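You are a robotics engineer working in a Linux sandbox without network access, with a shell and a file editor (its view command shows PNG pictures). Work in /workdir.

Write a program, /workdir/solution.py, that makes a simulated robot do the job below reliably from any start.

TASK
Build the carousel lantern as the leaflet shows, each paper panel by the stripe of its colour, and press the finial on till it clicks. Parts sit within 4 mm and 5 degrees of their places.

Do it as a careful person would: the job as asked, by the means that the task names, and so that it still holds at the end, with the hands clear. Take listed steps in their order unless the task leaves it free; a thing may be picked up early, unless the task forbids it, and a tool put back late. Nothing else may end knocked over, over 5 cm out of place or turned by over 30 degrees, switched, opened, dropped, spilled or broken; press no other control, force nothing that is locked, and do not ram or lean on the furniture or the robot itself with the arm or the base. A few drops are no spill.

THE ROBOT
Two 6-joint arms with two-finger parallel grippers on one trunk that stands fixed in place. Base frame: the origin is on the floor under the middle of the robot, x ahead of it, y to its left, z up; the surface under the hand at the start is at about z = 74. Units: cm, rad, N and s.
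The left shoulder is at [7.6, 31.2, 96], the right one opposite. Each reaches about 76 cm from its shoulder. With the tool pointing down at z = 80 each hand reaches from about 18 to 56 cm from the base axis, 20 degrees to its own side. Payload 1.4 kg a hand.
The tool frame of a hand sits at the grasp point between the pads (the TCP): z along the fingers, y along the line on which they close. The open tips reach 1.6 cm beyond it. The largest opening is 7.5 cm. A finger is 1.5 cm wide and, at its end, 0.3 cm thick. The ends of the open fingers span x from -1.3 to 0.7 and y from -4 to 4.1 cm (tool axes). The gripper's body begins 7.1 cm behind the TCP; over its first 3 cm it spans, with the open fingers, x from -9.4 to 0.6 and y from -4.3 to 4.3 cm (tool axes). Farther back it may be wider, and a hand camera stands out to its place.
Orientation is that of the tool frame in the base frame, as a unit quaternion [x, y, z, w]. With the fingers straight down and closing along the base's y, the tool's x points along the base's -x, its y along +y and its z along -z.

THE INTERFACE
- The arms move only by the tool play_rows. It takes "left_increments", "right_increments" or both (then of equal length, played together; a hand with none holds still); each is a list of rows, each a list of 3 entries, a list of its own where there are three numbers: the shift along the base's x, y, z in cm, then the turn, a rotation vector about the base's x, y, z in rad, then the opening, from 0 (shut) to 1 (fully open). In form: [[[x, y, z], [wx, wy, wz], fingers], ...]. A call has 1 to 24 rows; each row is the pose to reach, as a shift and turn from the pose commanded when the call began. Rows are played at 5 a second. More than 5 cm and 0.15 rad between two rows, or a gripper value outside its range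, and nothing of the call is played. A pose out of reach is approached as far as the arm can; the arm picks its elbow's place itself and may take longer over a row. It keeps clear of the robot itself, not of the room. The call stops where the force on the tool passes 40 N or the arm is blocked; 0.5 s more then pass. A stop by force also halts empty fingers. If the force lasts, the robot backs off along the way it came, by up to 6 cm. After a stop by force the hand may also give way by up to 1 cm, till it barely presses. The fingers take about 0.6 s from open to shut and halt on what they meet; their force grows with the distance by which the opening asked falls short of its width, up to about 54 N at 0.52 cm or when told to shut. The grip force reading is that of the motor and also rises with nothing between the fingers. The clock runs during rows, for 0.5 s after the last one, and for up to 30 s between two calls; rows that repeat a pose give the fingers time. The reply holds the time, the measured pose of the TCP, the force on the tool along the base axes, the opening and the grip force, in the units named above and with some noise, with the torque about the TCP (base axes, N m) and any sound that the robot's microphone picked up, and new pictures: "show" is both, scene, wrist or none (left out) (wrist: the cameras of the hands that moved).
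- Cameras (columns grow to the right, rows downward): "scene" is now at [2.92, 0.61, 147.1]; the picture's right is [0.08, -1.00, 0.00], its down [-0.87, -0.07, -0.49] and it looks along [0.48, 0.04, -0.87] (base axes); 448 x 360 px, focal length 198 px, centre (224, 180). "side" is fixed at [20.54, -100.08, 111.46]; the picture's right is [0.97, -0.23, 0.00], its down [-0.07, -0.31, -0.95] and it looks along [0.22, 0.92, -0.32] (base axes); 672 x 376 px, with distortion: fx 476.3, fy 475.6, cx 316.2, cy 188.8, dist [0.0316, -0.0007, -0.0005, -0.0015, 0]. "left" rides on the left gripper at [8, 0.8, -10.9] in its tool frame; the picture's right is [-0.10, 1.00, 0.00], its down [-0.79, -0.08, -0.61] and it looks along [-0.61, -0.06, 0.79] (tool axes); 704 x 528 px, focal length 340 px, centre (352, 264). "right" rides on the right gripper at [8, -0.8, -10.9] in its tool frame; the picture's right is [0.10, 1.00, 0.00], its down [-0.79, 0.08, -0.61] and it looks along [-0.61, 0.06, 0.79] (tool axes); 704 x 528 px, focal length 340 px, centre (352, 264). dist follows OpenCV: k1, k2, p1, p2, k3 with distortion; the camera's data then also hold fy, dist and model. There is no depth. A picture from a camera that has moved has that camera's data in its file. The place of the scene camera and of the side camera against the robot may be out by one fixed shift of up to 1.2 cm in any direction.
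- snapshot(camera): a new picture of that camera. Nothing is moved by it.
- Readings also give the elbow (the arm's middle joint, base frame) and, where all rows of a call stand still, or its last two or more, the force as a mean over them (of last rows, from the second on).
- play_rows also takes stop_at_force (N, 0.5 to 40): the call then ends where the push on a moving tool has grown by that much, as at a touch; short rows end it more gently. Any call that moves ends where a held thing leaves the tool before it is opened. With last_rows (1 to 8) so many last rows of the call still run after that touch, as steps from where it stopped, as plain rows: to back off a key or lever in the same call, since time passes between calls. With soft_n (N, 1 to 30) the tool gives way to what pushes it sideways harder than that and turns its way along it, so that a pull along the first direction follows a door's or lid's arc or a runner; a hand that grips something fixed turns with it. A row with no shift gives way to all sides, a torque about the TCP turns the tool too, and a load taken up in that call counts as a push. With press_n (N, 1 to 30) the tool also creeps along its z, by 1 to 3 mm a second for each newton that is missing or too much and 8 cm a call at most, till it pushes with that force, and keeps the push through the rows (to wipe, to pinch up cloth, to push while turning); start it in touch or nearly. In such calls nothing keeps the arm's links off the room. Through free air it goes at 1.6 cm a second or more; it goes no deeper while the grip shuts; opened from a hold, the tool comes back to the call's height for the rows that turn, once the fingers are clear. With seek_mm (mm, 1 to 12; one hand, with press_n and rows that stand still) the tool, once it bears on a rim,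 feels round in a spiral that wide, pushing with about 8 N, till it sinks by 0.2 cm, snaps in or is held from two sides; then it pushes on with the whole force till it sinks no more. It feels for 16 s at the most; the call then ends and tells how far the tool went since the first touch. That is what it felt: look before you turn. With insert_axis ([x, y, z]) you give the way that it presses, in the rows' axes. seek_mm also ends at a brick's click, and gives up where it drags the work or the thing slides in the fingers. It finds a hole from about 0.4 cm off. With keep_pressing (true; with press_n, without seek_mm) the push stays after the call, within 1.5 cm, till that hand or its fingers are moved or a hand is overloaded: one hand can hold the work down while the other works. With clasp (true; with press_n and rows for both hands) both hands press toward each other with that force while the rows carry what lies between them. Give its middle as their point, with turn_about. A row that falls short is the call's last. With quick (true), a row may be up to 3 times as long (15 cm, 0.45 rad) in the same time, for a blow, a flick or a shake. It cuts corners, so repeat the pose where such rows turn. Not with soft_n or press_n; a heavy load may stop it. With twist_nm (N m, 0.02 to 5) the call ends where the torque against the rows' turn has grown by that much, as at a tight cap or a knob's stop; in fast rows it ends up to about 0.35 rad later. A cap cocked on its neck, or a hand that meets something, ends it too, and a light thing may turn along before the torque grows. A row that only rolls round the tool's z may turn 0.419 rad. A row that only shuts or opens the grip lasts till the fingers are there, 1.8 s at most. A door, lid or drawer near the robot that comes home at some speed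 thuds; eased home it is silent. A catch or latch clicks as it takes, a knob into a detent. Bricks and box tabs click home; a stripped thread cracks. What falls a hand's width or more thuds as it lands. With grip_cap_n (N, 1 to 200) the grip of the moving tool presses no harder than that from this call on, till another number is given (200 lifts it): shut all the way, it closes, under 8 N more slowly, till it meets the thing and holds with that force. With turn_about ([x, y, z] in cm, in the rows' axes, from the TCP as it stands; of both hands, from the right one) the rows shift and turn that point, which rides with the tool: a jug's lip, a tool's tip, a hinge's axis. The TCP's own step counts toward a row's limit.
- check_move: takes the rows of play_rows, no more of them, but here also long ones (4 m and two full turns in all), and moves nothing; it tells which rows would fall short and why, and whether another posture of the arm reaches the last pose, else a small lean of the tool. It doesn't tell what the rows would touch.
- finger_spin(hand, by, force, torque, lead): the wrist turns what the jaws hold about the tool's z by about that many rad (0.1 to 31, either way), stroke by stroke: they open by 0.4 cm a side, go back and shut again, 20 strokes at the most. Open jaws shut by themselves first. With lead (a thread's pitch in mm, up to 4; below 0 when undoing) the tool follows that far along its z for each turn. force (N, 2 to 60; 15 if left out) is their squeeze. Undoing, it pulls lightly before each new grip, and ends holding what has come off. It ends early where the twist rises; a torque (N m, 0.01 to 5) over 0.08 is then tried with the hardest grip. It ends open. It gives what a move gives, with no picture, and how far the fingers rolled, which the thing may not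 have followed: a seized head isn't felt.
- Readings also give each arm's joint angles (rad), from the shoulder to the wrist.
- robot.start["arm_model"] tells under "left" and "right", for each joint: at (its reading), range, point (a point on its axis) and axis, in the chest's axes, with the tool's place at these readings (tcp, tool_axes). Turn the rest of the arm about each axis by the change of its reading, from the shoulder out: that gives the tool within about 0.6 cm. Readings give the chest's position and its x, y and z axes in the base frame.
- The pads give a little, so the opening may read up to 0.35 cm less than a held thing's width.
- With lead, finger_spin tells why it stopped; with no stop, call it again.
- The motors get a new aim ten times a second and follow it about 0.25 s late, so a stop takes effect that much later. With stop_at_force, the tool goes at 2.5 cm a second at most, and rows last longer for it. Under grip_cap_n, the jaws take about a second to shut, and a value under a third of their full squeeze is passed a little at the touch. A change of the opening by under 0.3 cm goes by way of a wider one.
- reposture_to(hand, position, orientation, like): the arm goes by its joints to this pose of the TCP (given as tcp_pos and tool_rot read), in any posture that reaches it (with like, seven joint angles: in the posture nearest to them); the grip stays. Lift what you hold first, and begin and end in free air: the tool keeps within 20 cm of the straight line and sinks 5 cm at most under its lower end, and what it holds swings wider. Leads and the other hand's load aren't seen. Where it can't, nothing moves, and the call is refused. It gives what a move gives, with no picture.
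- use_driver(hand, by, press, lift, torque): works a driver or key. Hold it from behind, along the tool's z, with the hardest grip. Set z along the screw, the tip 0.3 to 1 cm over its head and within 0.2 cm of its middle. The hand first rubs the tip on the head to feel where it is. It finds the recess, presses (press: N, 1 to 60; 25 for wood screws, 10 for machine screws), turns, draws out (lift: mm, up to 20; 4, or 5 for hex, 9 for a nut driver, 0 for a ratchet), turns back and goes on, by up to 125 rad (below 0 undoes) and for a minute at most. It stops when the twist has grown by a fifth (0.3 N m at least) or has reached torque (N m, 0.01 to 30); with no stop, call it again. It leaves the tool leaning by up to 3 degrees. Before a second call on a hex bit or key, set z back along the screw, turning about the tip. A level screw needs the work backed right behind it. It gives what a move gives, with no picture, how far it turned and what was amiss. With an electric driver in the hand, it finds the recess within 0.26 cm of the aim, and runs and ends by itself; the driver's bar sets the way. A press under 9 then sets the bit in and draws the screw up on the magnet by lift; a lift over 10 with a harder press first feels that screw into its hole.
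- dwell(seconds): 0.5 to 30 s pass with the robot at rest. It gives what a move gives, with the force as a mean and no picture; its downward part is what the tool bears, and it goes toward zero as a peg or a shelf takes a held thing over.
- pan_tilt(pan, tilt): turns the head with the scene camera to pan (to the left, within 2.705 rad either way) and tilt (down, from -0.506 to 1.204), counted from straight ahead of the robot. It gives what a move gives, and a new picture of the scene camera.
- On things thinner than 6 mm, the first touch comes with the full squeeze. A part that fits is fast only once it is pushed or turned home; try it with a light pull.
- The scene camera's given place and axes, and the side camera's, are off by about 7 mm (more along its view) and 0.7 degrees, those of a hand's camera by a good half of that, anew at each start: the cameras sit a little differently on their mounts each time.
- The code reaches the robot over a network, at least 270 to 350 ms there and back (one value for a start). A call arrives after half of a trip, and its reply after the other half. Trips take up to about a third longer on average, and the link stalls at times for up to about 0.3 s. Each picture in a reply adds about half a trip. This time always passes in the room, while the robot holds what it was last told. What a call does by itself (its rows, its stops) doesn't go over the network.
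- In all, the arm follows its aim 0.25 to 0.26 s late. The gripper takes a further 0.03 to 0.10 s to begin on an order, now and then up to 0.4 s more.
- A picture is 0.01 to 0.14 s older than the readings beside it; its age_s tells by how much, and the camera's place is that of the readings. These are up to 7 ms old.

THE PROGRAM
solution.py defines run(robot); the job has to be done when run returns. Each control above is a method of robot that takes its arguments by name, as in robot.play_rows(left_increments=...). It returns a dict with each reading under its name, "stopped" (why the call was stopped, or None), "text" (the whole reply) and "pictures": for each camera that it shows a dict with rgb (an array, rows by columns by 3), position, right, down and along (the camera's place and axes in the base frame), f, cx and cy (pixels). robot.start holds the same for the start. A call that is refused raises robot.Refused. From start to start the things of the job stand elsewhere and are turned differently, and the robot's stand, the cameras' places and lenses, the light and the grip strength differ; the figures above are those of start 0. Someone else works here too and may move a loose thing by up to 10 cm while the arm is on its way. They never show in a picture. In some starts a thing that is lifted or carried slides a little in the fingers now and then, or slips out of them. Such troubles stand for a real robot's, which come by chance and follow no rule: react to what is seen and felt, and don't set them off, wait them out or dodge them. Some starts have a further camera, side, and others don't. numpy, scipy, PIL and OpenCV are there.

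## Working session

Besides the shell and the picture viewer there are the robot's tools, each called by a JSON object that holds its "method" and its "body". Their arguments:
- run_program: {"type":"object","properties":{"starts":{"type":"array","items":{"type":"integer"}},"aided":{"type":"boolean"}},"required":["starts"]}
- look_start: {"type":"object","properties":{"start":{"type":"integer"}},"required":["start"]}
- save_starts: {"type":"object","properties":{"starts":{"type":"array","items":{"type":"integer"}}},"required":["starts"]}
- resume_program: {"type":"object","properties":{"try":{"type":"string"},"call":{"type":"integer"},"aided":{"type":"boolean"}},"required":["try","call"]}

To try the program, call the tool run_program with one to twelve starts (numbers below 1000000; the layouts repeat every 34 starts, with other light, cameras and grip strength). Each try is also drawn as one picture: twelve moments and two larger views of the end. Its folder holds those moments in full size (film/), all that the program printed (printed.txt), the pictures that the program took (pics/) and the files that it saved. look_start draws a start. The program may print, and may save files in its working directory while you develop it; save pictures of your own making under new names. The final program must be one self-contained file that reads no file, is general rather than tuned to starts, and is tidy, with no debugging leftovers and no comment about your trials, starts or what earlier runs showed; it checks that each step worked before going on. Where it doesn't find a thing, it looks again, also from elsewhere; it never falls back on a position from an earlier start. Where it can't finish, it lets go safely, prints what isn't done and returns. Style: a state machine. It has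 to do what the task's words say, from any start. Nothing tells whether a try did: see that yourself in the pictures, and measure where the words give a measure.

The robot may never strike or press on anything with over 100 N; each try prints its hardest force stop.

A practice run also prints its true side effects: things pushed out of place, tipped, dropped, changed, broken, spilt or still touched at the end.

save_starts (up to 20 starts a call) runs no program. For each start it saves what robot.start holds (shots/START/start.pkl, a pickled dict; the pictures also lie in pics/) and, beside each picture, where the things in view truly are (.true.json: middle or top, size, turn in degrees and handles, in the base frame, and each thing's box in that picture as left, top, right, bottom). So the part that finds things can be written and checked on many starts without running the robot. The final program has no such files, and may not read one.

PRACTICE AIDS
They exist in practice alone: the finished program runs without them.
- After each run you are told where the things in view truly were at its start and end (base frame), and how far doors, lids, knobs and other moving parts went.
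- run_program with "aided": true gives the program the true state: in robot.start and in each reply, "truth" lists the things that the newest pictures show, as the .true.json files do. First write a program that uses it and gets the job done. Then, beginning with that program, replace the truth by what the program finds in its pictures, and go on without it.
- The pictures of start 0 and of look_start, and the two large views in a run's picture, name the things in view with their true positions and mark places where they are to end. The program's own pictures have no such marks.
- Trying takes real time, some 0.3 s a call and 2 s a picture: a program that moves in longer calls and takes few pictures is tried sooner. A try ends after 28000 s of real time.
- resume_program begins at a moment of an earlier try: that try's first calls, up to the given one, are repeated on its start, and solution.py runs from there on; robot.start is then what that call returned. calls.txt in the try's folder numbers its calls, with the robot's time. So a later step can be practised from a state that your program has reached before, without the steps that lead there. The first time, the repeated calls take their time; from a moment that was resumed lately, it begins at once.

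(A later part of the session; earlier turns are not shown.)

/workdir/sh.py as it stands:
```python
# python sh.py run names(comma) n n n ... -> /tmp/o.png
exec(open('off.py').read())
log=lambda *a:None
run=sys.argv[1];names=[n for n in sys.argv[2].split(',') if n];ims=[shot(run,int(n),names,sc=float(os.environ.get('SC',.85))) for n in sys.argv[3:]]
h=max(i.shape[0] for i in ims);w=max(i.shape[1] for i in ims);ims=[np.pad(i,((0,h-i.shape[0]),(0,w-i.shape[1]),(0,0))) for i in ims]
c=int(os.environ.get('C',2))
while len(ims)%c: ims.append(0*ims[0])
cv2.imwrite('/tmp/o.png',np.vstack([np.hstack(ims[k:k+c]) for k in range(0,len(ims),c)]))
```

```bash
cd /workdir && cat src/choice.py; cat src/arm.py
```

```text
# ---------------------------------------------------------------- choosing hands and grips

NOBODY = np.zeros((0, 4))
PASSING = 5.0      # the cost of passing a part from hand to hand
MEETING = np.array([36.0, 0.0, 102.0])
SLIPS = [pose(UP + sign * np.array(shift), rot_y(sign * turn)) @ pose(-UP)      # how a hold may turn out
         for shift, turn in (((0.5, 0, 0), 0.0), ((0, 0, 0.4), 0.0), ((0, 0, 0), 0.08)) for sign in (-1, 1)]


def effort(room, *tools, lenient=False):
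    """A cost for having the tool at all these poses; infinite where it cannot be."""
    joints = [room.arm.joints_for(T) for T in tools]
    cost = max(strain(room.arm, q, 0.025 if lenient else 0.055) for q in joints)
    for q in joints if cost < math.inf else ():
        gap = room.gap(q)
        if gap < (-0.15 if lenient else 0.05):
            return math.inf
        cost += 1.5 * max(0.0, 0.8 - gap)
    return cost


def picks(part):
    """The ways in which the part can be taken, the best first: cost, arm, hold and grip.

    A hold is the tool's pose in the part's frame.
    """
    found = []
    for arm in part.kit.rig.arms:
        room = Room(arm, part.width + part.spare, ignore=[part], partner=NOBODY)
        for grip, turn in itertools.product(part.grips, part.turns):
            tool = part.pose() @ turn @ grip.pose
            if arm.margin(arm.joints_for(tool)) > 0.0:
                cost = effort(room, tool, backed_off(tool), shifted(tool, part.rise() * UP))
                cost += sum(4.0 for bad in part.bad_holds if distance(bad, tool) < 2.0 and angle(bad, tool) < 0.35)
                if cost < math.inf:
                    found.append((cost + grip.cost, arm, turn @ grip.pose, grip))
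    return sorted(found, key=lambda option: option[0])


class Placing:
    """The ways in which the hands can get a part to one of some places."""

    def __init__(self, part, places):
        self.part, self.places, self.rig = part, places, part.kit.rig
        self.rooms = {arm: Room(arm, part.width + part.spare / 2, ignore=[part], partner=NOBODY) for arm in self.rig.arms}
        self.hands = {arm: arm.hand_balls(part.width + part.spare) for arm in self.rig.arms}
        self.by_grip = {}
        self.holder = part.parent if isinstance(part.parent, Arm) else None

    def price(self, arm, tool, slack):
        low, high = (shifted(tool, height * UP) for height in self.part.heights(slack))
        return effort(self.rooms[arm], low, backed_off(low, 2.5), high, lenient=slack > 0.0) + self.part.awkwardness(tool)

    def direct(self, arm, hold, slack=0.0):
        """The least cost of placing the part with this hold, and the part's pose then."""
        goals = [place @ turn for place in self.places for turn in self.part.turns]
        return cheapest([(self.price(arm, goal @ hold, slack), goal) for goal in goals])

    def cost(self, arm, grip):
        """The same for a grip that is yet to be taken; it is dearer if a small slip would spoil it."""
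        if (arm, grip) not in self.by_grip:
            hold = self.part.squared(grip.pose)
            cost, goal = self.direct(arm, hold)
            spoilt = [self.price(arm, goal @ hold @ slip, 1.0) == math.inf for slip in SLIPS if cost < math.inf]
            self.by_grip[arm, grip] = cost + 2.5 * sum(spoilt)
        return self.by_grip[arm, grip]

    def least_cost(self, enough=2.5):
        """The cost of placing the part in the best grip for that, or in one that is good enough."""
        least = math.inf
        for grip, arm in itertools.product(sorted(self.part.grips, key=lambda grip: grip.cost), self.rig.arms):
            if least > enough:
                least = min(least, self.cost(arm, grip))
        return least

    def passing(self, starts, limit=math.inf):
        """The best way on from one of these (cost, arm, hold) by the other hand.

        Gives the cost, that arm and hold, the other hand's hold and the part's pose when it is passed.
        """
        part, best, tried = self.part, (limit,), 0
        if min((start[0] for start in starts), default=math.inf) + PASSING >= limit:
            return (math.inf,)
        pairs = [(cost + PASSING + grip.cost + self.cost(self.rig.other(arm), grip), arm, hold, turn @ grip.pose)
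                 for cost, arm, hold in starts for grip in part.grips for turn in part.turns[::1 + part.sides // 12]]
        for cost, arm, hold, new_hold in sorted(pairs, key=lambda pair: pair[0])[:4000]:
            if cost + 1.0 >= best[0] or tried > 40:
                break
            if self.has_room(arm, hold, new_hold):
                price, *meeting = self.meeting(arm, hold, new_hold)
                best, tried = cheapest([best, (cost + price, arm, hold, new_hold, *meeting)]), tried + 1
        return best if len(best) > 1 else (math.inf,)

    def passing_twice(self, starts):
        """The same, where the part has to come back to the first hand in a new hold."""
        new_holds = [turn @ grip.pose for grip in self.part.grips for turn in self.part.turns[::1 + self.part.sides // 6]]
        for cost, arm, hold in starts[:8] if self.least_cost() < math.inf else ():
            middles = [(cost + PASSING, self.rig.other(arm), new) for new in new_holds if self.has_room(arm, hold, new)]
            for _ in range(3 + 12 // len(starts)):
                best = self.passing(middles)
                if best[0] == math.inf:
                    break
                price, *meeting = self.meeting(arm, hold, best[2])
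                if price < math.inf:
                    return best[0] + price, arm, hold, best[2], *meeting
                middles = [middle for middle in middles if middle[2] is not best[2]]
        return (math.inf,)

    def has_room(self, giver, hold, new_hold):
        """Whether both hands can have hold of the part at once, and each can back off; a planned hold needs more room."""
        need = 1.15 if giver is self.holder else 1.5
        return all(balls_gap(moved_balls(backed_off(hold, one), self.hands[giver]),
                             moved_balls(backed_off(new_hold, two), self.hands[self.rig.other(giver)])) > need
                   for one, two in ((0.0, 0.0), (0.0, BACK_OFF), (BACK_OFF, 0.0)))

    def meeting(self, giver, hold, new_hold):
        """The best pose of the part for the other hand to take it in: cost and pose."""
        taker, part, is_real = self.rig.other(giver), self.part, giver is self.holder
        easy = [down(-0.9 * SIDE[arm.hand], 0.8) @ T[:3, :3].T for arm, T in ((giver, hold), (taker, new_hold))]
        mean = Rotation.from_matrix(easy).mean().as_matrix()
        options = []
        for scatter in RANDOM.normal(size=(300, 6)).clip(-2, 2) * [4.0, 4.0, 3.0, 0.5, 0.5, 0.5]:
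            T = pose(MEETING + scatter[:3], rot(scatter[3:]) @ mean) @ pose(-(hold[:3, 3] + new_hold[:3, 3]) / 2)
            cost = strain(giver, giver.joints_for(T @ hold)) + 0.6 * tilt_of(T)
            if cost < math.inf:
                options.append((cost + strain(taker, taker.joints_for(T @ new_hold)), T))
        for cost, T in sorted(options, key=lambda option: option[0])[:25]:
            for arm, mine, theirs in ((giver, hold, new_hold), (taker, new_hold, hold)):
                if cost < math.inf:
                    waiting = self.rig.other(arm)
                    partner = waiting.balls(waiting.joints_for(T @ theirs), waiting.hand_balls(part.width))
                    room = Room(arm, part.width + part.spare, ignore=[part], partner=partner + [0, 0, 0, 0.15 - 0.35 * is_real])
                    cost += effort(room, T @ mine, backed_off(T @ mine), lenient=is_real)
            if cost < math.inf and self.rooms[giver].solids.gap(moved_balls(T, part.balls)) > 2.0:
                return cost, T
        return (math.inf,)

    def best_way(self, starts, direct):
        best = cheapest([direct, self.passing(starts, direct[0])])
        return best if best[0] < math.inf else self.passing_twice(starts)

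    def best_pick(self):
        """The best way to begin: cost, arm and hold."""
        starts = picks(self.part)
        direct = cheapest([(cost + self.cost(arm, grip), arm, hold) for cost, arm, hold, grip in starts])
        return self.best_way([start[:3] for start in starts[:60]], direct)[:3]


def resting_place(arm, shunned):
    """Where the arm can lay its part down: on a free spot away from these balls, or else where it was taken."""
    part, hold, kit = arm.held, inv(arm.held.local), arm.held.kit
    room = Room(arm, part.width + part.spare / 2, ignore=[part], partner=NOBODY)
    others, points = kit.beside(part), kit.grid(6.0)
    points = points[np.argsort(np.linalg.norm(points - arm.tool[:3, 3], axis=1))[:40 * part.may_lie]]
    spots = [T for T in kit.resting_poses(part, part.rests[-1][::4], points)
             if others.gap(moved_balls(shifted(T, UP), part.balls)) > 0.7
             and balls_gap(moved_balls(T, part.balls), shunned) > 6.0]
    for places in (spots, [part.home]):
        tools = [place @ turn @ hold for place in places for turn in part.turns]
        _, *tool = cheapest([(effort(room, T, backed_off(T, 2.5), shifted(T, part.lift * UP), lenient=True), T) for T in tools])
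        if tool:
            return tool[0] @ part.local
    return None


# ---------------------------------------------------------------- choosing how to slide the rack or the base

SLIDES = sorted(((x, y, 0.0) for x in np.arange(-12.0, 3.0, 2.0) for y in np.arange(-10.0, 11.0, 2.5) if x or y),
                key=np.linalg.norm)


def in_the_way(carrier, goal):
    """The things that the carrier would run into when it is slid to this pose; the table, if it would leave that."""
    kit, here = carrier.kit, carrier.all_balls(carrier.pose())
    shares = np.linspace(0.0, 1.0, int(distance(carrier.pose(), goal)) + 2)[1:]
    swept = np.vstack([carrier.all_balls(between(carrier.pose(), goal, share)) for share in shares])
    found = [kit.table] * bool(kit.on_the_table(carrier.all_balls(goal)[:, :3]).mean() < 0.9)
    for thing in kit.world.things():
        solids, rise = Solids([(thing.shape, thing.pose())]), [0, 0, 1.5 * (thing in (kit.table, kit.trunk)), 0]
        if not thing.rides_on(carrier) and solids.gap(swept + rise) < min(solids.gap(here + rise) - 0.05, 1.0):
            found.append(thing)
    return found


def best_handle(carrier, goal):
    """The best way to drag the carrier to this pose by something that sits in it: cost, arm, handle and hold."""
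    options = []
    for handle in (member for member, _ in carrier.family() if member.is_snug and member.parent is carrier):
        for cost, arm, hold, _ in picks(handle)[:40]:
            for share in (0.5, 1.0, 1.15):
                with supposing(carrier, between(carrier.pose(), goal, share)):
                    room, tool = Room(arm, handle.width + handle.spare, ignore=[handle], partner=NOBODY), handle.pose() @ hold
                    cost += effort(room, tool, backed_off(tool)) / 3
            options.append((cost + 0.5 * (tool[2, 3] - TABLE_Z), arm, handle, hold))
    return cheapest(options)


def best_slide(carrier, hardship, enough):
    """Where to slide the carrier so that the hardship (a cost) is least; None if it is best left where it is."""
    options = [(hardship(), None)]
    for shift in SLIDES if options[0][0] > enough else ():
        price, goal = 1.0 + 0.5 * np.linalg.norm(shift), shifted(carrier.pose(), shift)
        if price + enough / 2 > cheapest(options)[0]:
            break
        blockers = in_the_way(carrier, goal)
        if all(thing in carrier.kit.loose() and thing.is_small for thing in blockers):
            with supposing(carrier, goal):
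                cost = price + 6.0 * len(blockers) + hardship()
            log('  slide', carrier.name, np.array(shift), cost, len(blockers))  #D
            if cost < cheapest(options)[0] and best_handle(carrier, goal)[0] < math.inf and all(map(picks, blockers)):
                options.append((cost, goal))
    return cheapest(options)[1]


def hardest_placing(kit):
    """The cost of the hardest of all placings that are yet to come."""
    worst = 0.0
    with contextlib.ExitStack() as built:
        for part in kit.to_do():
            place = part.next_places()[0]
            if worst < math.inf:
                worst = max(worst, Placing(part, [place]).least_cost())
            built.enter_context(supposing(part, place, True))
    return worst


# ---------------------------------------------------------------- one arm

OPEN = 7.5
BACKLASH = np.array([3.6, 1.4, 0.4, 0.4, 1.9, 1.0]) * 1e-3
FRICTION = np.array([[4.1, 4.5, 3.1, 7.8, 9.6, 9.7],                 # how far a joint trails its aim: without load,
                     [0.0, 1.8, 2.0, 6.7, 13.0, 0.0]]) * 1e-3       # and more for each N m
DROOP = np.array([0.0, -0.3, -0.65, 0.0, -6.0, 0.0]) * 1e-3          # the aim at which it is unstrained, for each N m
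PULSE = np.array([[13.0, 9.8, 8.0, 13.1, 15.9, 13.0],                # the least pulse of the aim that moves a joint,
                  [0.0, 2.7, 2.7, 5.4, 22.0, 0.0]]) * 1e-3          # likewise
PULSE_GAIN = np.array([0.62, 0.75, 0.7, 0.47, 0.5, 0.47])           # the share of the rest that the joint follows
SCATTER = np.array([1.8, 2.5, 2.7, 1.5, 1.1, 0.8]) * 1e-3           # how far it is off after a pulse
STIFFNESS = np.array([80.0, 80.0, 80.0, 10.0, 10.0, 10.0]) * 100    # N cm / rad
FEELERS = np.array([0.005, 1.0, 0.005, 1.0, 1.0, 0.005])           # how readily a joint is used for a touch
SAG = np.array([0.9, 1.1, 4.5, 13.0]) * 1e-3
SLACK = 2e-3
BOTH_WAYS = np.array([[1.0], [-1.0]])
STRAIGHT = 0.8                                                      # an elbow bent less makes much of small errors,
STRETCH = np.array([0.0, -0.5, 1.0, -0.5, 0.0, 0.0])                # and the joints then stray in this way
BENDING = np.array([3.0, 2.5, 2.0, 3.0, 5.0, 2.0]) * 1e-3


def finger_balls():
    """Balls that fill a finger whose pad is the plane y = 0."""
    rows = []
    for z, radius in ((1.38, 0.22), (0.95, 0.22), (0.5, 0.25), (0.0, 0.25), (-0.5, 0.28), (-1.1, 0.35),
                      (-1.8, 0.5), (-2.7, 0.7), (-3.8, 0.95), (-5.0, 1.1), (-6.1, 1.15)):
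        far = np.interp(z, (-5.1, -4.1, -1.8, 0.0, 1.6), (-9.5, -6.3, -3.2, -1.5, -0.6)) + radius
        count = int((0.7 - radius - far) / (1.5 * radius)) + 2
        rows += [(x, radius, z, radius) for x in np.linspace(far, 0.7 - radius, count)]
    return np.array(rows)


FINGER_BALLS = finger_balls()
PALM_BALLS = np.array([(x, y, -8.4, 1.5) for x in (-0.9, -3.2, -5.6, -7.9) for y in (-3.2, -1.1, 1.1, 3.2)]
                      + [(-0.1, y, -6.8, 0.85) for y in np.linspace(-3.6, 3.6, 9)]
                      + [(x, y, -7.1, 0.9) for x in (-1.6, -3.1, -4.6, -6.1, -7.6) for y in (-1.3, 0, 1.3)]
                      + [(-4.4, 0, -11.5, 3.2), (-4.4, 0, -14.5, 3.1), (-4.4, 0, -17.5, 3.1)]
                      + [(x, 0, -13.2 + 0.1 * x, 0.9) for x in (0.0, 1.7, 3.4, 5.1)])


def gravity_torques(hand, q):
< truncated lines 270-374 >
..._balls(T, self.hand_balls(self.opening) if local is None else local), links])

    # ---- readings

    def joints_in(self, reply):
        """The joints as read, from all that a reply tells of them."""
        q = joints_from_reading(self.hand, reply[self.hand + "_joint angles"])
        T = forward(self.hand, q)
        turn = Rotation.from_quat(reply[self.hand + "_tool_rot"]).as_matrix()
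        miss = np.concatenate([reply[self.hand + "_tcp_pos"] - T[:3, 3], rotvec(turn @ T[:3, :3].T)])
        trust = np.repeat([1 / 0.015, 1 / 0.0014], 3)
        J = jacobian(self.hand, q) * trust[:, None]
        return q + np.linalg.solve(J.T @ J + np.eye(6) / 0.0012 ** 2, J.T @ (miss * trust))

    def note(self, read, play=None):
        """Takes in a new reading; what the model cannot explain fades as the arm moves on."""
        change = read - self.read
        self.play = np.clip(self.play + change / BACKLASH, -1, 1) if play is None else play
        keep = math.exp(-np.abs(change).max() / 0.3)
        slack = slice(self.slots.stop - 6, self.slots.stop)
        P = self.world.covariance
        P[slack] *= keep
        P[:, slack] *= keep
        P[slack, slack] += np.diag((1 - keep ** 2) * SLACK ** 2 + np.minimum(0.15 * np.abs(change), 5e-4) ** 2)
        self.errors[16:] *= keep
        self.drift *= keep
        self.read = read
        self.refresh()

    def note_creep(self, read):
        """Takes in a reading of the arm at rest, if it differs from the last by more than its noise."""
        if distance(forward(self.hand, read), forward(self.hand, self.read)) > 0.06:
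            self.note(read)

    def note_camera(self, given):
        """But for a steady offset, the camera's place in a picture is a reading too."""
        usual = forward(self.hand, self.read) @ camera_mount(self.hand)
        self.offsets.append([given[:3, 3] - usual[:3, 3], rotvec(given[:3, :3] @ usual[:3, :3].T)])
        shift, turn = np.median(self.offsets, 0)
        read = inverse(self.hand, pose(given[:3, 3] - shift, rot(-turn) @ given[:3, :3]) @ inv(camera_mount(self.hand)))
        if read is not None and np.abs(read - self.read).max() < 0.05:
            self.note_creep(read)

    def by_load(self, table, q):
        return table[0] + table[1] * np.abs(gravity_torques(self.hand, q))

    def trail(self, q):
        """How far each joint trails its aim in this posture: on its way up, and on its way down."""
        middle = DROOP * gravity_torques(self.hand, q) + self.drift * STRETCH
        return middle + BOTH_WAYS * self.by_load(FRICTION, q) + self.more_trail

    def calm(self):
        """The aim that leaves all joints at rest where they are."""
        return self.read + self.trail(self.read).mean(0)

    def note_drift(self):
        """Takes in how much farther from its aim a nearly straight elbow rests than its friction explains."""
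        if self.read[2] < STRAIGHT:
            off, (high, low) = self.aim[2] - self.read[2], self.trail(self.read)[:, 2]
            self.drift = float(np.clip(self.drift + off - np.clip(off, low, high), -0.08, 0.08))

    # ---- moving

    def rows(self, aims):
        """The argument of a call whose rows aim at these joints."""
        start = forward(self.hand, self.aim)
        poses = [forward(self.hand, q) for q in aims]
        return {self.hand + "_increments": [[(T[:3, 3] - start[:3, 3]).tolist(), rotvec(T[:3, :3] @ start[:3, :3].T).tolist(),
                                             self.grip / OPEN] for T in poses]}

    def send(self, aims, **options):
        """Plays rows that aim at these joints; false if the arm was stopped or fell short."""
        for k in range(0, len(aims), 24):
            self.reply = self.rig.call("play_rows", **self.rows(aims[k:k + 24]), **options)
            self.aim = aims[k:k + 24][-1].copy()
            if self.reply["stopped"] or "out of reach" in self.reply["text"]:
                self.note(self.joints_in(self.reply))
                for arm in self.rig.arms if self.reply["stopped"] else [self]:
                    arm.aim, arm.lean, arm.is_adrift = arm.read.copy(), np.zeros(6), True
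                if not self.reply["stopped"]:
                    self.aim_anew()
                return False
        return True

    def aim_anew(self):
        """After a stop or a move that fell short, this sets the robot's aim to what it is thought to be."""
        T = forward(self.hand, self.aim)
        with contextlib.suppress(self.rig.robot.Refused):
            if self.is_adrift:
                self.rig.call("reposture_to", hand=self.hand, position=T[:3, 3].tolist(),
                              orientation=Rotation.from_matrix(T[:3, :3]).as_quat().tolist(),
                              like=list(self.reply[self.hand + "_joint angles"]))
                self.is_adrift = False

    def may_follow(self, path):
        """Asks the robot whether the arm would meet the robot itself on a path; such a posture is then barred."""
        some = np.unique(np.linspace(0, len(path) - 1, 24).round().astype(int))
        aims = np.clip(self.lead(path)[0], JOINT_LOW + 0.003, JOINT_HIGH - 0.003)[some]
        with contextlib.suppress(self.rig.robot.Refused):
            clash = re.search(r"row (\d+): the arm would meet the (\w+)", self.rig.robot.check_move(**self.rows(aims))["text"])
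            if clash:
                log('BARRED', clash[0], len(some))  #D
                theirs = self.rig.other(self).joints if clash[2] == "other" else None
                self.barred.append((path[some[min(int(clash[1]), len(some)) - 1]], theirs))
                return False
        return True

    def in_steps(self, aims):
        """The same aims, with rows put in between where one would be too long."""
        rows, last = [], self.aim
        for q in np.clip(aims, JOINT_LOW + 0.003, JOINT_HIGH - 0.003):
            A, B = forward(self.hand, last), forward(self.hand, q)
            count = int(max(distance(A, B) / 4.8, angle(A, B) / 0.144)) + 1
            rows += [last + (q - last) * (k + 1) / count for k in range(count)]
            last = q
        return rows

    def lead(self, path):
        """Aims that take the true joints along a path, each joint led by its friction.

        Also gives, for the path's end, each joint's play, the way it goes, and how far it has gone that way.
        """
        aims, last, play, lean = [], self.joints, self.play, self.lean
        edge, stretch = last, np.zeros(6)
        for q in path:
            going = np.abs(q - edge) > 0.0015
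            way = np.where(going, np.sign(q - edge), lean)
            stretch = np.where(way == lean, stretch, 0.0) + np.abs(q - last)
            edge, play, lean, last = np.where(going, q, edge), np.where(going, way, play), way, q
            aims.append(q - self.basis(q, play) @ self.errors + ((1 + BOTH_WAYS * lean) * self.trail(q)).mean(0))
        return aims, play, lean, stretch

    def follow(self, path, rest=1, free=True):
        """Takes the true joints along a path, a row for each point; where it is free, their friction is learnt."""
        aims, play, self.lean, stretch = self.lead(path)
        before = self.read
        if not self.send(self.in_steps(aims + [aims[-1]] * rest)):
            return False
        read = self.joints_in(self.reply)
        self.note(read, np.where(stretch > 0.012, play, np.clip(self.play + (read - before) / BACKLASH, -1, 1)))
        if not free:
            self.strained()
        elif read[2] < STRAIGHT:
            self.note_drift()
        else:
            which, bound = ((self.lean < 0).astype(int), np.arange(6)), 0.5 * self.by_load(FRICTION, read)
            self.more_trail[which] += 0.15 * (stretch > 0.03) * np.clip(self.aim - read - self.trail(read)[which], -bound, bound)
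        return True

    def strained(self):
        """A push bends the arm in ways that its readings do not show."""
        slack = slice(self.slots.stop - 6, self.slots.stop)
        self.world.covariance[slack, slack] += np.diag(np.square(BENDING))

    def line(self, goals, step):
        """The joints along straight ways of the tool through these poses, or None if they leave the arm's reach."""
        path = [self.joints]
        for start, goal in zip([self.tool] + goals, goals):
            count = int(max(distance(start, goal) / step, angle(start, goal) / (0.04 * step))) + 1
            for k in range(count):
                path.append(self.joints_near(between(start, goal, (k + 1) / count), path[-1]))
                if path[-1] is None:
                    return None
        return path[1:]

    def glide(self, goals, step, free=True):
        path = self.line(goals, step)
        return path is not None and self.follow(path, free=free)

    def nudge(self, change):
        """Knocks some joints on by small steps, with one short pulse of their aims, and leaves all calm."""
        way = np.sign(change) * (np.abs(change) > 3e-4)
        wanted = np.abs(way) * (change + BACKLASH * (way - self.play))
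        which = (way < 0).astype(int), np.arange(6)
        calm, before, usual = self.calm(), self.read, self.by_load(PULSE, self.read)
        pulse, self.lean = usual + self.more_pulse[which], np.zeros(6)
        if not self.send(self.in_steps([calm, calm + way * pulse + wanted / PULSE_GAIN, calm + wanted])):
            return False
        self.note(self.joints_in(self.reply))
        self.note_drift()
        log('    nudge', wanted * 1e3, (self.read - before) * 1e3, pulse * 1e3, 'drift', 1e3 * self.drift)  #D
        short = way * (wanted - self.read + before) / PULSE_GAIN
        self.more_pulse[which] = np.clip(self.more_pulse[which] + 0.3 * short, -0.4 * usual, 0.4 * usual)
        return True

    def levers(self, point):
        """How a frame that rides on the tool shifts and turns with each joint."""
        J = jacobian(self.hand, self.joints)
        J[:3] -= hat(self.tool[:3, :3] @ point[:3, 3]) @ J[3:]
        return J

    def fall(self, point):
        """The shift of such a frame when the shoulder alone lowers it by 1 cm."""
        J = self.levers(point)
        return -J[:3, 1] / J[2, 1]

    def miss(self, point, goal, tolerance, height=0.0):
        """How far such a frame is from its goal, and what each joint does about it, in tolerances.

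        With a height, it is to be so far up the arc on which the shoulder would lower it to the goal.
        """
        here, skew = self.tool @ point, np.eye(6)
        error = np.concatenate([goal[:3, 3] - here[:3, 3], rotvec(goal[:3, :3] @ here[:3, :3].T)])
        if height:
            error[:3] -= height * self.fall(point)
            skew[:2, 2] = self.fall(point)[:2]
        weigh = np.kron(np.eye(2), goal[:3, :3].T) @ skew / np.asarray(tolerance, float)[:, None]
        return weigh @ error, weigh @ self.levers(point)

    def is_at(self, *target):
        return np.abs(self.miss(*target)[0]).max() <= 1.0

    def settle(self, *target, tries=5):
        """Nudges the joints that help most until the frame is within the tolerance (in the goal's axes)."""
        for _ in range(tries):
            if self.is_at(*target):
                break
            error, J = self.miss(*target)
            options = []
            for used in list(itertools.product((0.0, 1.0), repeat=6))[1:]:
                A = J * used
                change = np.linalg.solve(A.T @ A + np.eye(6) / 0.03 ** 2, A.T @ error)
                change *= min(1.0, 0.03 / max(np.abs(change).max(), 1e-9))
                risk = np.square(A).sum(0) @ (SCATTER ** 2 + np.square(0.25 * change))
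                options.append((np.square(error - A @ change).sum() + risk, change))
            left, change = cheapest(options)
            if left > 0.85 * error @ error or not self.nudge(change):
                break
        return self.is_at(*target)

    def feel(self, point, shifts, step=0.2):
        """Takes such a frame through small shifts, mostly with the shoulder and the soft wrist, ready for a touch."""
        J, path, last = self.levers(point)[:3], [], np.zeros(3)
        steer = (J * FEELERS).T @ np.linalg.inv((J * FEELERS) @ J.T)
        for shift in shifts:
            for s in np.linspace(last, shift, int(np.linalg.norm(shift - last) / step) + 2)[1:]:
                path.append(self.joints + steer @ s)
            last = shift
        self.lean = np.zeros(6)
        return self.follow(path, free=False)

    def press(self, point, force):
        """Pushes such a frame down with about this force."""
        push = -force * self.levers(point)[2] / STIFFNESS
        push += self.by_load(FRICTION, self.read) * np.sign(push) * [0, 1, 1, 0, 0, 0]
        if self.send(self.in_steps([self.calm() + push] * 3)):
            self.note(self.joints_in(self.reply))
        self.strained()

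    def relax(self):
        """Takes the strain off the joints, so that the hand will not jump when it lets go."""
        self.lean = np.zeros(6)
        if self.send(self.in_steps([self.calm()])):
            self.note(self.joints_in(self.reply))

    def fingers(self, width, force=None):
        """Opens or shuts the grip to this width, with the arm at rest."""
        self.grip = min(width, OPEN)
        options = {} if force is None else {"grip_cap_n": force}
        if self.send([self.aim] * (4 if width == 0.0 else 2), **options):
            self.note(self.joints_in(self.reply))


class Rig:
    """The robot with its two arms and its cameras."""

    def __init__(self, robot):
        self.robot, self.world = robot, World()
        self.arms = [Arm(self, hand) for hand in HANDS]
        self.head = Body(self.world, "scene camera")
        self.has_clicked = False

    def listen(self, reply):
        sounds = [line for line in reply["text"].splitlines() if line.startswith("heard")]
        self.has_clicked |= any("snap" in sound or "click" in sound for sound in sounds)
        return reply

    def call(self, name, **arguments):
        reply = self.listen(getattr(self.robot, name)(**arguments))
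        for arm in self.arms:
            arm.opening = float(reply[arm.hand + "_opening"])
            if arm.hand + "_increments" not in arguments:
                arm.note_creep(arm.joints_in(reply))
        return reply

    def other(self, arm):
        return self.arms[1 - self.arms.index(arm)]

    def look(self, arm):
        data = self.listen(self.robot.snapshot(camera=arm.hand))["pictures"][arm.hand]
        arm.note_camera(camera_pose(data))
        rail = [(0.3, y, z) for y in np.linspace(-3, 3, 13) for z in (-7.6, -8.2, -8.8)]
        return Picture(self.world, arm.camera, data, apply(arm.tool, rail))

    def look_from_above(self):
        data = self.robot.snapshot(camera="scene")["pictures"]["scene"]
        self.world.put(self.head, camera_pose(data), [0.5, 0.5, 0.8, 0.012, 0.012, 0.012])
        slab = [(x, y, 86.0) for x in range(6, 15, 2) for y in range(-16, 17, 4)]
        return Picture(self.world, self.head, data, np.array(slab))
```

```bash
cd /workdir && export OMP_NUM_THREADS=1 OPENBLAS_NUM_THREADS=1 && SC=.85 C=2 python sh.py 020_132 "base,spindle" 77 78 79 80
```

```text
(no output)
```

View /tmp/o.png

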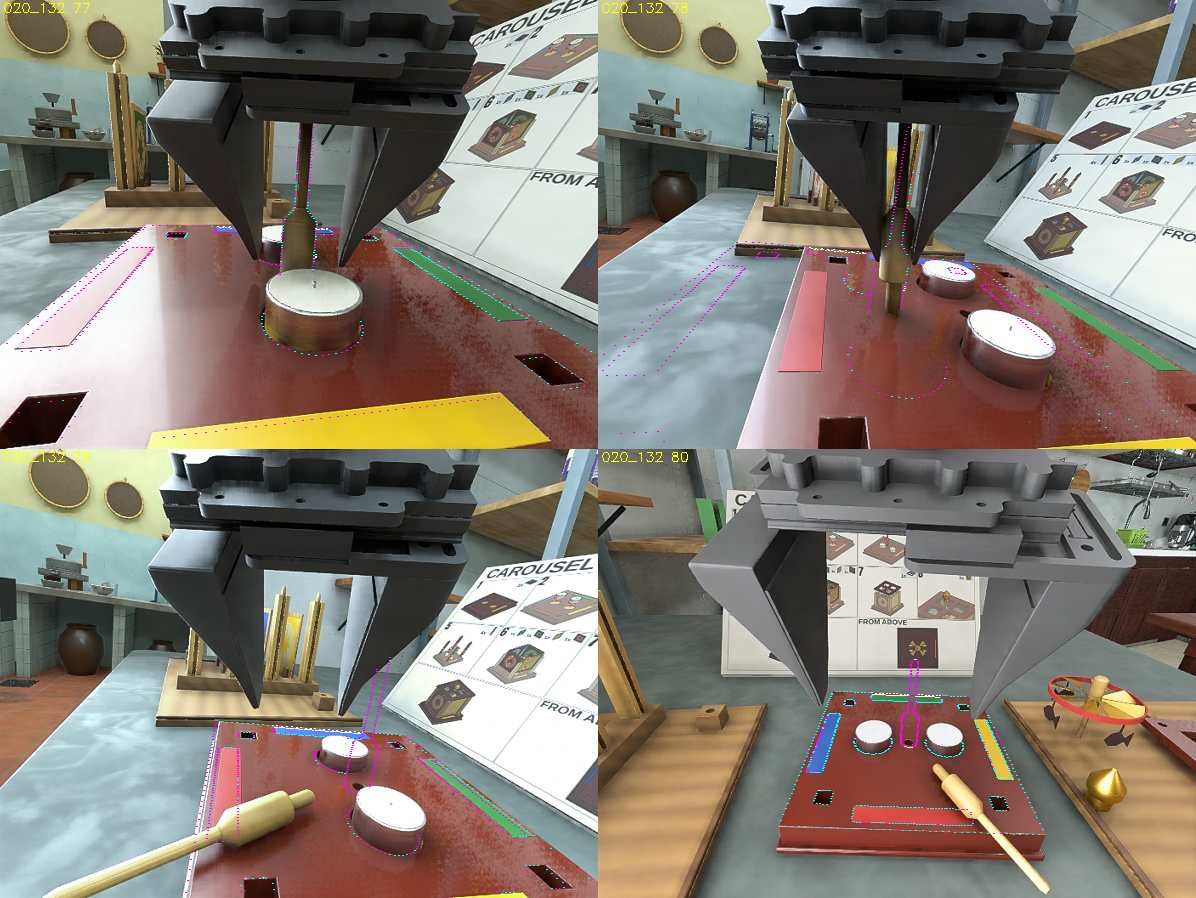

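```bash
cd /workdir && cat src/debug.py | head -80; cat off.py | head -60; grep -h "dragged" runs/0{16,17,19,20}_start*/log.txt | head -80
```

```text
import traceback as _tb, pickle as _pk, os as _os, time as _time, zlib as _zl
_LOG=open('log.txt','a')
_T=[0.0];_N=[0]
def log(*a):
    with np.printoptions(precision=1,suppress=True,linewidth=200):
        print('%4.0f'%_T[0],*[('%.2f'%x if isinstance(x,float) else x) for x in a],file=_LOG,flush=True)
def show(T):
    return 'mm[%.1f %.1f %.1f] deg[%.1f %.1f %.1f]'%(*10*T[:3,3],*np.degrees(rotvec(T[:3,:3])))
def dump_state(rig):
    w=rig.world
    return dict(P=w.covariance.copy(),arms=[dict(errors=a.errors.copy(),read=a.read,play=a.play,opening=a.opening,aim=a.aim,more_trail=a.more_trail.copy(),drift=a.drift,lean=a.lean,grip=a.grip,held=a.held and a.held.name) for a in rig.arms],
        bodies=[(n.name,None if n.parent is None else getattr(n.parent,'name',None) or n.parent.hand,n.local,n.slots.start) for n in w.nodes if isinstance(n,Body)])
def instrument(robot):
    class Spy:
        Refused=getattr(robot,'Refused',Exception);start=robot.start;rig=None;calls=0;truth=None
        def __getattr__(s,name):
            def f(**k):
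                s.calls+=1;r=getattr(robot,name)(**k)
                if 't' in r: _T[0]=r['t']
                if name=='check_move':
                    if 'every row' not in r['text']: log('CHECKED',r['text'][:200])
                elif name=='snapshot': s.data=r['pictures'][k['camera']];s.cam=k['camera'];s.truth=r.get('truth')
                else:
                    ex=[l for l in r['text'].split('\n') if l and not l.startswith(('stops so far','left_','right_','chest','head','t:','right joints','left joints','right joints allow','left joints allow'))]
                    if ex or r.get('stopped'): log('NOTE call',s.calls,name,ex,r.get('stopped'))
                return r
            return f
    spy=Spy();init=Picture.__init__;loc=Picture.locate
    def pinit(self,world,*a):
        init(self,world,*a);_N[0]+=1;self.n=_N[0]
        open('p%03d.pkl'%self.n,'wb').write(_zl.compress(_pk.dumps(dict(cam=spy.cam,data={k:v for k,v in spy.data.items() if k!='rgb'},state=dump_state(world.arms[0].rig),rgb=spy.data['rgb'] if spy.cam=='scene' else None,call=spy.calls,truth=spy.truth)),1))
        log('  PIC',self.n,spy.cam,'call',spy.calls)
    def ploc(self,body,*a,**k):
        M=inv(self.camera.pose())@body.pose();f=loc(self,body,*a,**k)
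        if f is not None: log('    see' if f else '    MISS',body.name,'%.2f chi %.0f len %.0f sh %.2f far %.1f'%self.last,show(inv(M)@inv(self.camera.pose())@body.pose()) if f else '')
        return f
    Picture.__init__=pinit;Picture.locate=ploc
    return spy
# offline helpers: load the modules, rebuild a logged state, overlay drawing
import pickle,json,glob,sys,time,os,zlib
os.chdir('/workdir')
MODS="geom kin shapes world vision arm plan parts".split()+[m for m in "choice skills job truth".split() if os.path.exists(f"/workdir/src/{m}.py")]
for _m in MODS: exec(compile(open(f'/workdir/src/{_m}.py').read(),f'/workdir/src/{_m}.py','exec'))
exec(open('/workdir/src/debug.py').read().replace("open('log.txt','a')","sys.stdout"))
exec(open('/workdir/viz.py').read())
np.set_printoptions(precision=3,suppress=True,linewidth=170)
class Stub:
    def __init__(s,start): s.start=start
    def snapshot(s,camera): return {'pictures':{camera:s.pic},'text':''}
START0=pickle.load(open('/workdir/shots/0/start.pkl','rb'))
def rundir(run): return run if '/' in run else glob.glob('/workdir/runs/*%s_start%s'%tuple(run.split('_')))[0]
def picfile(run,n,cam):
    ns=[int(l.split()[2]) for l in open(run+'/log.txt') if ' PIC ' in l and l.split()[3]==cam]
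    fs=sorted(glob.glob(f'{run}/pics/*_{cam}.png'),key=lambda f:int(f.split('/')[-1].split('_')[0]))[1+(cam=='scene'):]
    return fs[ns.index(n)]
def reload(run,n):
    run=rundir(run);d=pickle.loads(zlib.decompress(open(f'{run}/p{n:03d}.pkl','rb').read()));st=d['state']
    rig=Rig(Stub(START0));w=rig.world;kit=Kit(rig)
    B={b.name:b for b in w.nodes if isinstance(b,Body)};B.update({a.hand:a for a in rig.arms})
    for name,par,loc,slot in st['bodies']:
        assert B[name].slots.start==slot;B[name].parent=B.get(par);B[name].local=loc
    for a,s in zip(rig.arms,st['arms']):
        for k,v in s.items(): setattr(a,k,v)
        a.held=B.get(s['held']);a.refresh()
    rig.robot.pic=dict(d['data'],rgb=d['rgb'] if d.get('rgb') is not None else cv2.imread(picfile(run,n,d['cam']))[:,:,::-1])
    pic=rig.look_from_above() if d['cam']=='scene' else rig.look(B[d['cam']])
    w.covariance=np.zeros((STATE_SIZE,STATE_SIZE));k=len(st['P']);w.covariance[:k,:k]=st['P'];pic.truth=d['truth'];pic.kit=kit;return pic,B
def fixflags(pic,B):
    kit=pic.kit
    for b in B.values():
        if isinstance(b,Part):
            b.is_stowed=b.is_snug=False
            if b.parent is kit.rack and isinstance(b,(Post,Spindle,Bar,Panel)) or b.parent is kit.base:
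                b.is_stowed=True;b.is_snug=isinstance(b,(Post,Spindle,Bar));b.is_placed=b.parent is kit.base
def shot(run,n,names,sc=.85,crop=None,loc=False):
    pic,B=reload(run,n);fixflags(pic,B)
    bs=[B[k] for k in names]
    if loc: [pic.locate(b) for b in bs]
    return overlay(pic,bs,sc,crop,f'{run} {n}')
 329 dragged base mm[20.2 4.1 0.0] deg[0.0 -0.0 -0.2] [8.1 0.6 1.7]
 333 dragged base mm[12.1 5.2 -0.0] deg[-0.0 0.0 0.6] [10.9  2.  -0.1]
 337 dragged base mm[-0.4 2.7 -0.0] deg[-0.0 0.0 0.2] [10.5  1.5  0.5]
 190 dragged rack mm[17.3 -20.1 0.0] deg[-0.0 0.0 -0.1] [ 8.8 -4.9 -2.3]
 232 dragged rack mm[34.3 3.6 0.0] deg[-0.0 -0.0 -5.8] [ 9.1 -1.  -0.4]
 423 dragged base mm[30.4 -0.0 0.0] deg[0.0 0.0 -0.3] [11.3 -5.5 -2.4]
1357 dragged rack mm[-3.7 0.9 -0.0] deg[0.0 -0.0 -0.8] [-11.9   1.6   1.5]
 390 dragged base mm[-19.2 0.1 0.0] deg[0.0 -0.0 0.2] [8.3 0.7 0.6]
 394 dragged base mm[-10.1 -2.0 0.0] deg[0.0 -0.0 0.9] [11.  -0.6 -2.2]
 398 dragged base mm[-0.0 -1.0 0.0] deg[0.0 -0.0 0.7] [ 8.4  1.4 -3.2]
1172 dragged rack mm[11.4 -10.5 -0.0] deg[0.0 -0.0 -1.8] [ 5.  -4.4  0.4]
1176 dragged rack mm[2.8 1.5 -0.0] deg[0.0 -0.0 -1.8] [ 4.7 -4.4  0.4]
1424 dragged rack mm[-5.5 8.3 -0.0] deg[0.0 0.0 -1.0] [-9.2  5.6  2.1]
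1427 dragged rack mm[0.1 0.9 -0.0] deg[0.0 0.0 -0.6] [-10.3   5.4   1.8]
 238 dragged rack mm[16.7 0.5 -0.0] deg[0.0 -0.0 -0.7] [10.2 -5.  -3.4]
 241 dragged rack mm[7.7 0.5 -0.0] deg[0.0 -0.0 -2.8] [ 6.5 -1.7 -1.5]
 245 dragged rack mm[2.1 1.1 -0.0] deg[0.0 0.0 -4.4] [ 8.7 -3.9 -1. ]
 817 dragged base mm[19.2 2.3 0.0] deg[-0.0 0.0 0.1] [ 8.8  1.5 -2.1]
 820 dragged base mm[10.2 -1.3 0.0] deg[-0.0 0.0 -0.1] [10.3  1.1 -2.3]
 824 dragged base mm[-0.7 -3.8 0.0] deg[-0.0 0.0 -0.2] [ 8.7 -0.2 -2.2]
 323 dragged base mm[28.6 -0.1 -0.0] deg[0.0 -0.0 -1.1] [10.7  2.2 -4. ]
1073 dragged rack mm[8.9 -8.9 -0.0] deg[-0.0 -0.0 -2.0] [ 5.9 -3.1 -1. ]
1076 dragged rack mm[2.5 -0.9 0.0] deg[-0.0 -0.0 -2.1] [ 6.1 -2.6 -1.6]
1339 dragged rack mm[-5.8 7.4 -0.0] deg[0.0 -0.0 -0.4] [-11.9   2.1   2.3]
1342 dragged rack mm[0.4 -0.0 -0.0] deg[0.0 -0.0 -0.2] [-11.8   3.2   1.3]
 386 dragged base mm[-30.7 -8.3 0.0] deg[0.0 0.0 0.1] [11.8  1.5 -0.6]
1074 dragged base mm[-31.6 1.0 0.0] deg[-0.0 -0.0 -4.1] [10.9  1.7  0.8]
1084 dragged rack mm[9.1 -6.4 -0.0] deg[0.0 -0.0 -2.5] [ 6.  -4.3 -1.1]
1087 dragged rack mm[1.1 1.7 -0.0] deg[0.0 -0.0 -2.3] [ 6.3 -4.3 -0.4]
1388 dragged rack mm[-1.6 5.5 -0.0] deg[-0.0 -0.0 -1.0] [-10.2   4.6   1.8]
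 426 dragged base mm[34.7 0.1 0.0] deg[-0.0 0.0 4.5] [10.   1.3 -2. ]
1402 dragged rack mm[10.5 -11.3 -0.0] deg[-0.0 -0.0 -2.7] [ 4.5 -4.   0.2]
1405 dragged rack mm[-0.3 -0.1 0.0] deg[0.0 -0.0 -2.9] [ 4.7 -3.3 -0.2]
1903 dragged rack mm[-4.7 8.3 0.0] deg[-0.0 0.0 0.1] [-8.9  6.3  2.1]
1906 dragged rack mm[0.6 -0.8 -0.0] deg[-0.0 0.0 0.5] [-8.5  5.   2.8]
1026 dragged rack mm[6.4 -6.1 -0.0] deg[0.0 0.0 -1.5] [ 5.8 -4.  -0.8]
1029 dragged rack mm[0.7 -0.3 -0.0] deg[0.0 0.0 -1.9] [ 4.3 -3.8  0.5]
1272 dragged rack mm[-3.9 6.7 -0.0] deg[0.0 0.0 0.3] [-8.4  4.7  2.5]
1275 dragged rack mm[0.9 -0.6 -0.0] deg[0.0 0.0 0.4] [-9.5  4.6  2.8]
 625 dragged base mm[27.7 -10.6 0.0] deg[0.0 0.0 2.7] [ 9.3 -4.2 -0.9]
 369 dragged base mm[29.3 -2.5 0.0] deg[0.0 0.0 0.2] [ 9.7  1.2 -3.1]
1035 dragged rack mm[11.6 4.4 -0.0] deg[0.0 -0.0 0.0] [ 5.8 -1.9 -0.6]
1038 dragged rack mm[-1.6 1.3 -0.0] deg[0.0 -0.0 0.7] [ 5.4 -0.4 -0.3]
1443 dragged rack mm[-12.8 -2.0 -0.0] deg[0.0 -0.0 -0.2] [-11.7   3.    2.2]
1446 dragged rack mm[-0.1 -1.9 -0.0] deg[0.0 -0.0 -0.5] [-8.   1.5  2.5]
 399 dragged rack mm[21.5 -16.0 -0.0] deg[0.0 0.0 -1.7] [ 7.7 -3.2 -1.5]
 437 dragged rack mm[2.9 -22.4 -0.0] deg[0.0 0.0 -0.4] [ 6.  -5.   0.4]
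 441 dragged rack mm[-0.4 -1.0 -0.0] deg[0.0 0.0 2.8] [ 7.5 -3.6 -1.6]
 666 dragged base mm[-27.1 1.8 0.0] deg[-0.0 -0.0 0.0] [10.8 -4.  -3. ]
1551 dragged rack mm[-3.2 8.5 0.0] deg[0.0 0.0 -0.3] [-10.9   3.7   0.8]
1554 dragged rack mm[0.8 -0.5 0.0] deg[0.0 0.0 -0.2] [-9.6  4.5  2.2]
 310 dragged base mm[29.2 -1.9 0.0] deg[0.0 0.0 0.1] [10.2  2.8 -3.4]
 309 dragged base mm[18.8 3.6 0.0] deg[0.0 0.0 0.0] [10.1  0.8 -1.8]
 313 dragged base mm[10.7 3.5 0.0] deg[-0.0 0.0 0.9] [ 8.8  0.4 -1.2]
 317 dragged base mm[-3.1 -1.0 0.0] deg[-0.0 0.0 1.0] [10.   1.3 -3.2]
 248 dragged rack mm[29.0 2.8 -0.0] deg[0.0 0.0 -3.6] [ 7.4 -2.1 -1.9]
 252 dragged rack mm[11.8 2.1 -0.0] deg[0.0 0.0 -6.9] [ 8.3 -2.7 -1.1]
 256 dragged rack mm[1.5 2.3 0.0] deg[0.0 0.0 -9.0] [ 6.  -0.6 -2.3]
 460 dragged base mm[31.2 -0.5 0.0] deg[-0.0 0.0 1.2] [10.8  1.7 -1.8]
1812 dragged rack mm[-6.4 -4.9 -0.0] deg[-0.0 -0.0 -0.8] [-8.9  0.1  3.4]
1815 dragged rack mm[2.1 0.1 -0.0] deg[-0.0 -0.0 -0.0] [-6.8 -0.6  3.9]
 516 dragged rack mm[18.9 -4.9 -0.0] deg[0.0 0.0 1.1] [ 8.9 -4.2 -2.7]
 520 dragged rack mm[7.8 0.8 0.0] deg[0.0 0.0 -1.4] [ 8.4 -5.4 -1.2]
 524 dragged rack mm[16.8 10.0 0.0] deg[0.0 0.0 -10.3] [ 8.5 -3.6 -3. ]
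 765 dragged base mm[30.7 7.9 0.0] deg[-0.0 0.0 -0.5] [10.7  0.  -2.3]
 348 dragged base mm[18.9 -2.1 0.0] deg[0.0 0.0 -0.2] [ 8.8 -5.2 -0.4]
 352 dragged base mm[11.3 -1.9 0.0] deg[0.0 0.0 -0.8] [10.4 -4.4 -2.8]
 356 dragged base mm[-0.9 0.6 0.0] deg[0.0 0.0 -1.0] [10.9 -2.9 -1.9]
 464 dragged base mm[19.0 1.6 0.0] deg[0.0 0.0 -0.2] [10.3 -4.  -2.6]
 467 dragged base mm[10.8 0.4 0.0] deg[0.0 0.0 -0.8] [11.  -3.1 -2.8]
 471 dragged base mm[-2.0 0.7 0.0] deg[0.0 0.0 -1.2] [ 7.5 -1.7 -3. ]
 932 dragged rack mm[10.8 -7.6 -0.0] deg[0.0 -0.0 -2.4] [ 5.9 -2.4 -0.4]
 935 dragged rack mm[0.3 -0.5 -0.0] deg[0.0 -0.0 -2.3] [ 4.6 -2.7 -0.8]
1193 dragged rack mm[-10.5 5.2 -0.0] deg[-0.0 -0.0 -0.3] [-9.3  2.3  4.3]
1196 dragged rack mm[1.7 -1.2 -0.0] deg[-0.0 -0.0 0.0] [-8.6  3.   5.2]
 263 dragged rack mm[-1.3 -20.6 -0.0] deg[0.0 0.0 3.6] [-5.7 -2.4  2.4]
 267 dragged rack mm[2.4 -4.8 -0.0] deg[0.0 0.0 6.1] [ 1.7 -3.3  3.9]
 310 dragged rack mm[-1.3 -18.3 -0.0] deg[0.0 0.0 1.1] [ 3.9 -3.9 -0.6]
 314 dragged rack mm[-0.1 -7.1 0.0] deg[0.0 0.0 3.2] [ 6.1 -4.6 -0.6]
 317 dragged rack mm[-1.1 0.1 0.0] deg[0.0 0.0 4.4] [-0.6 -3.7  3.4]
```

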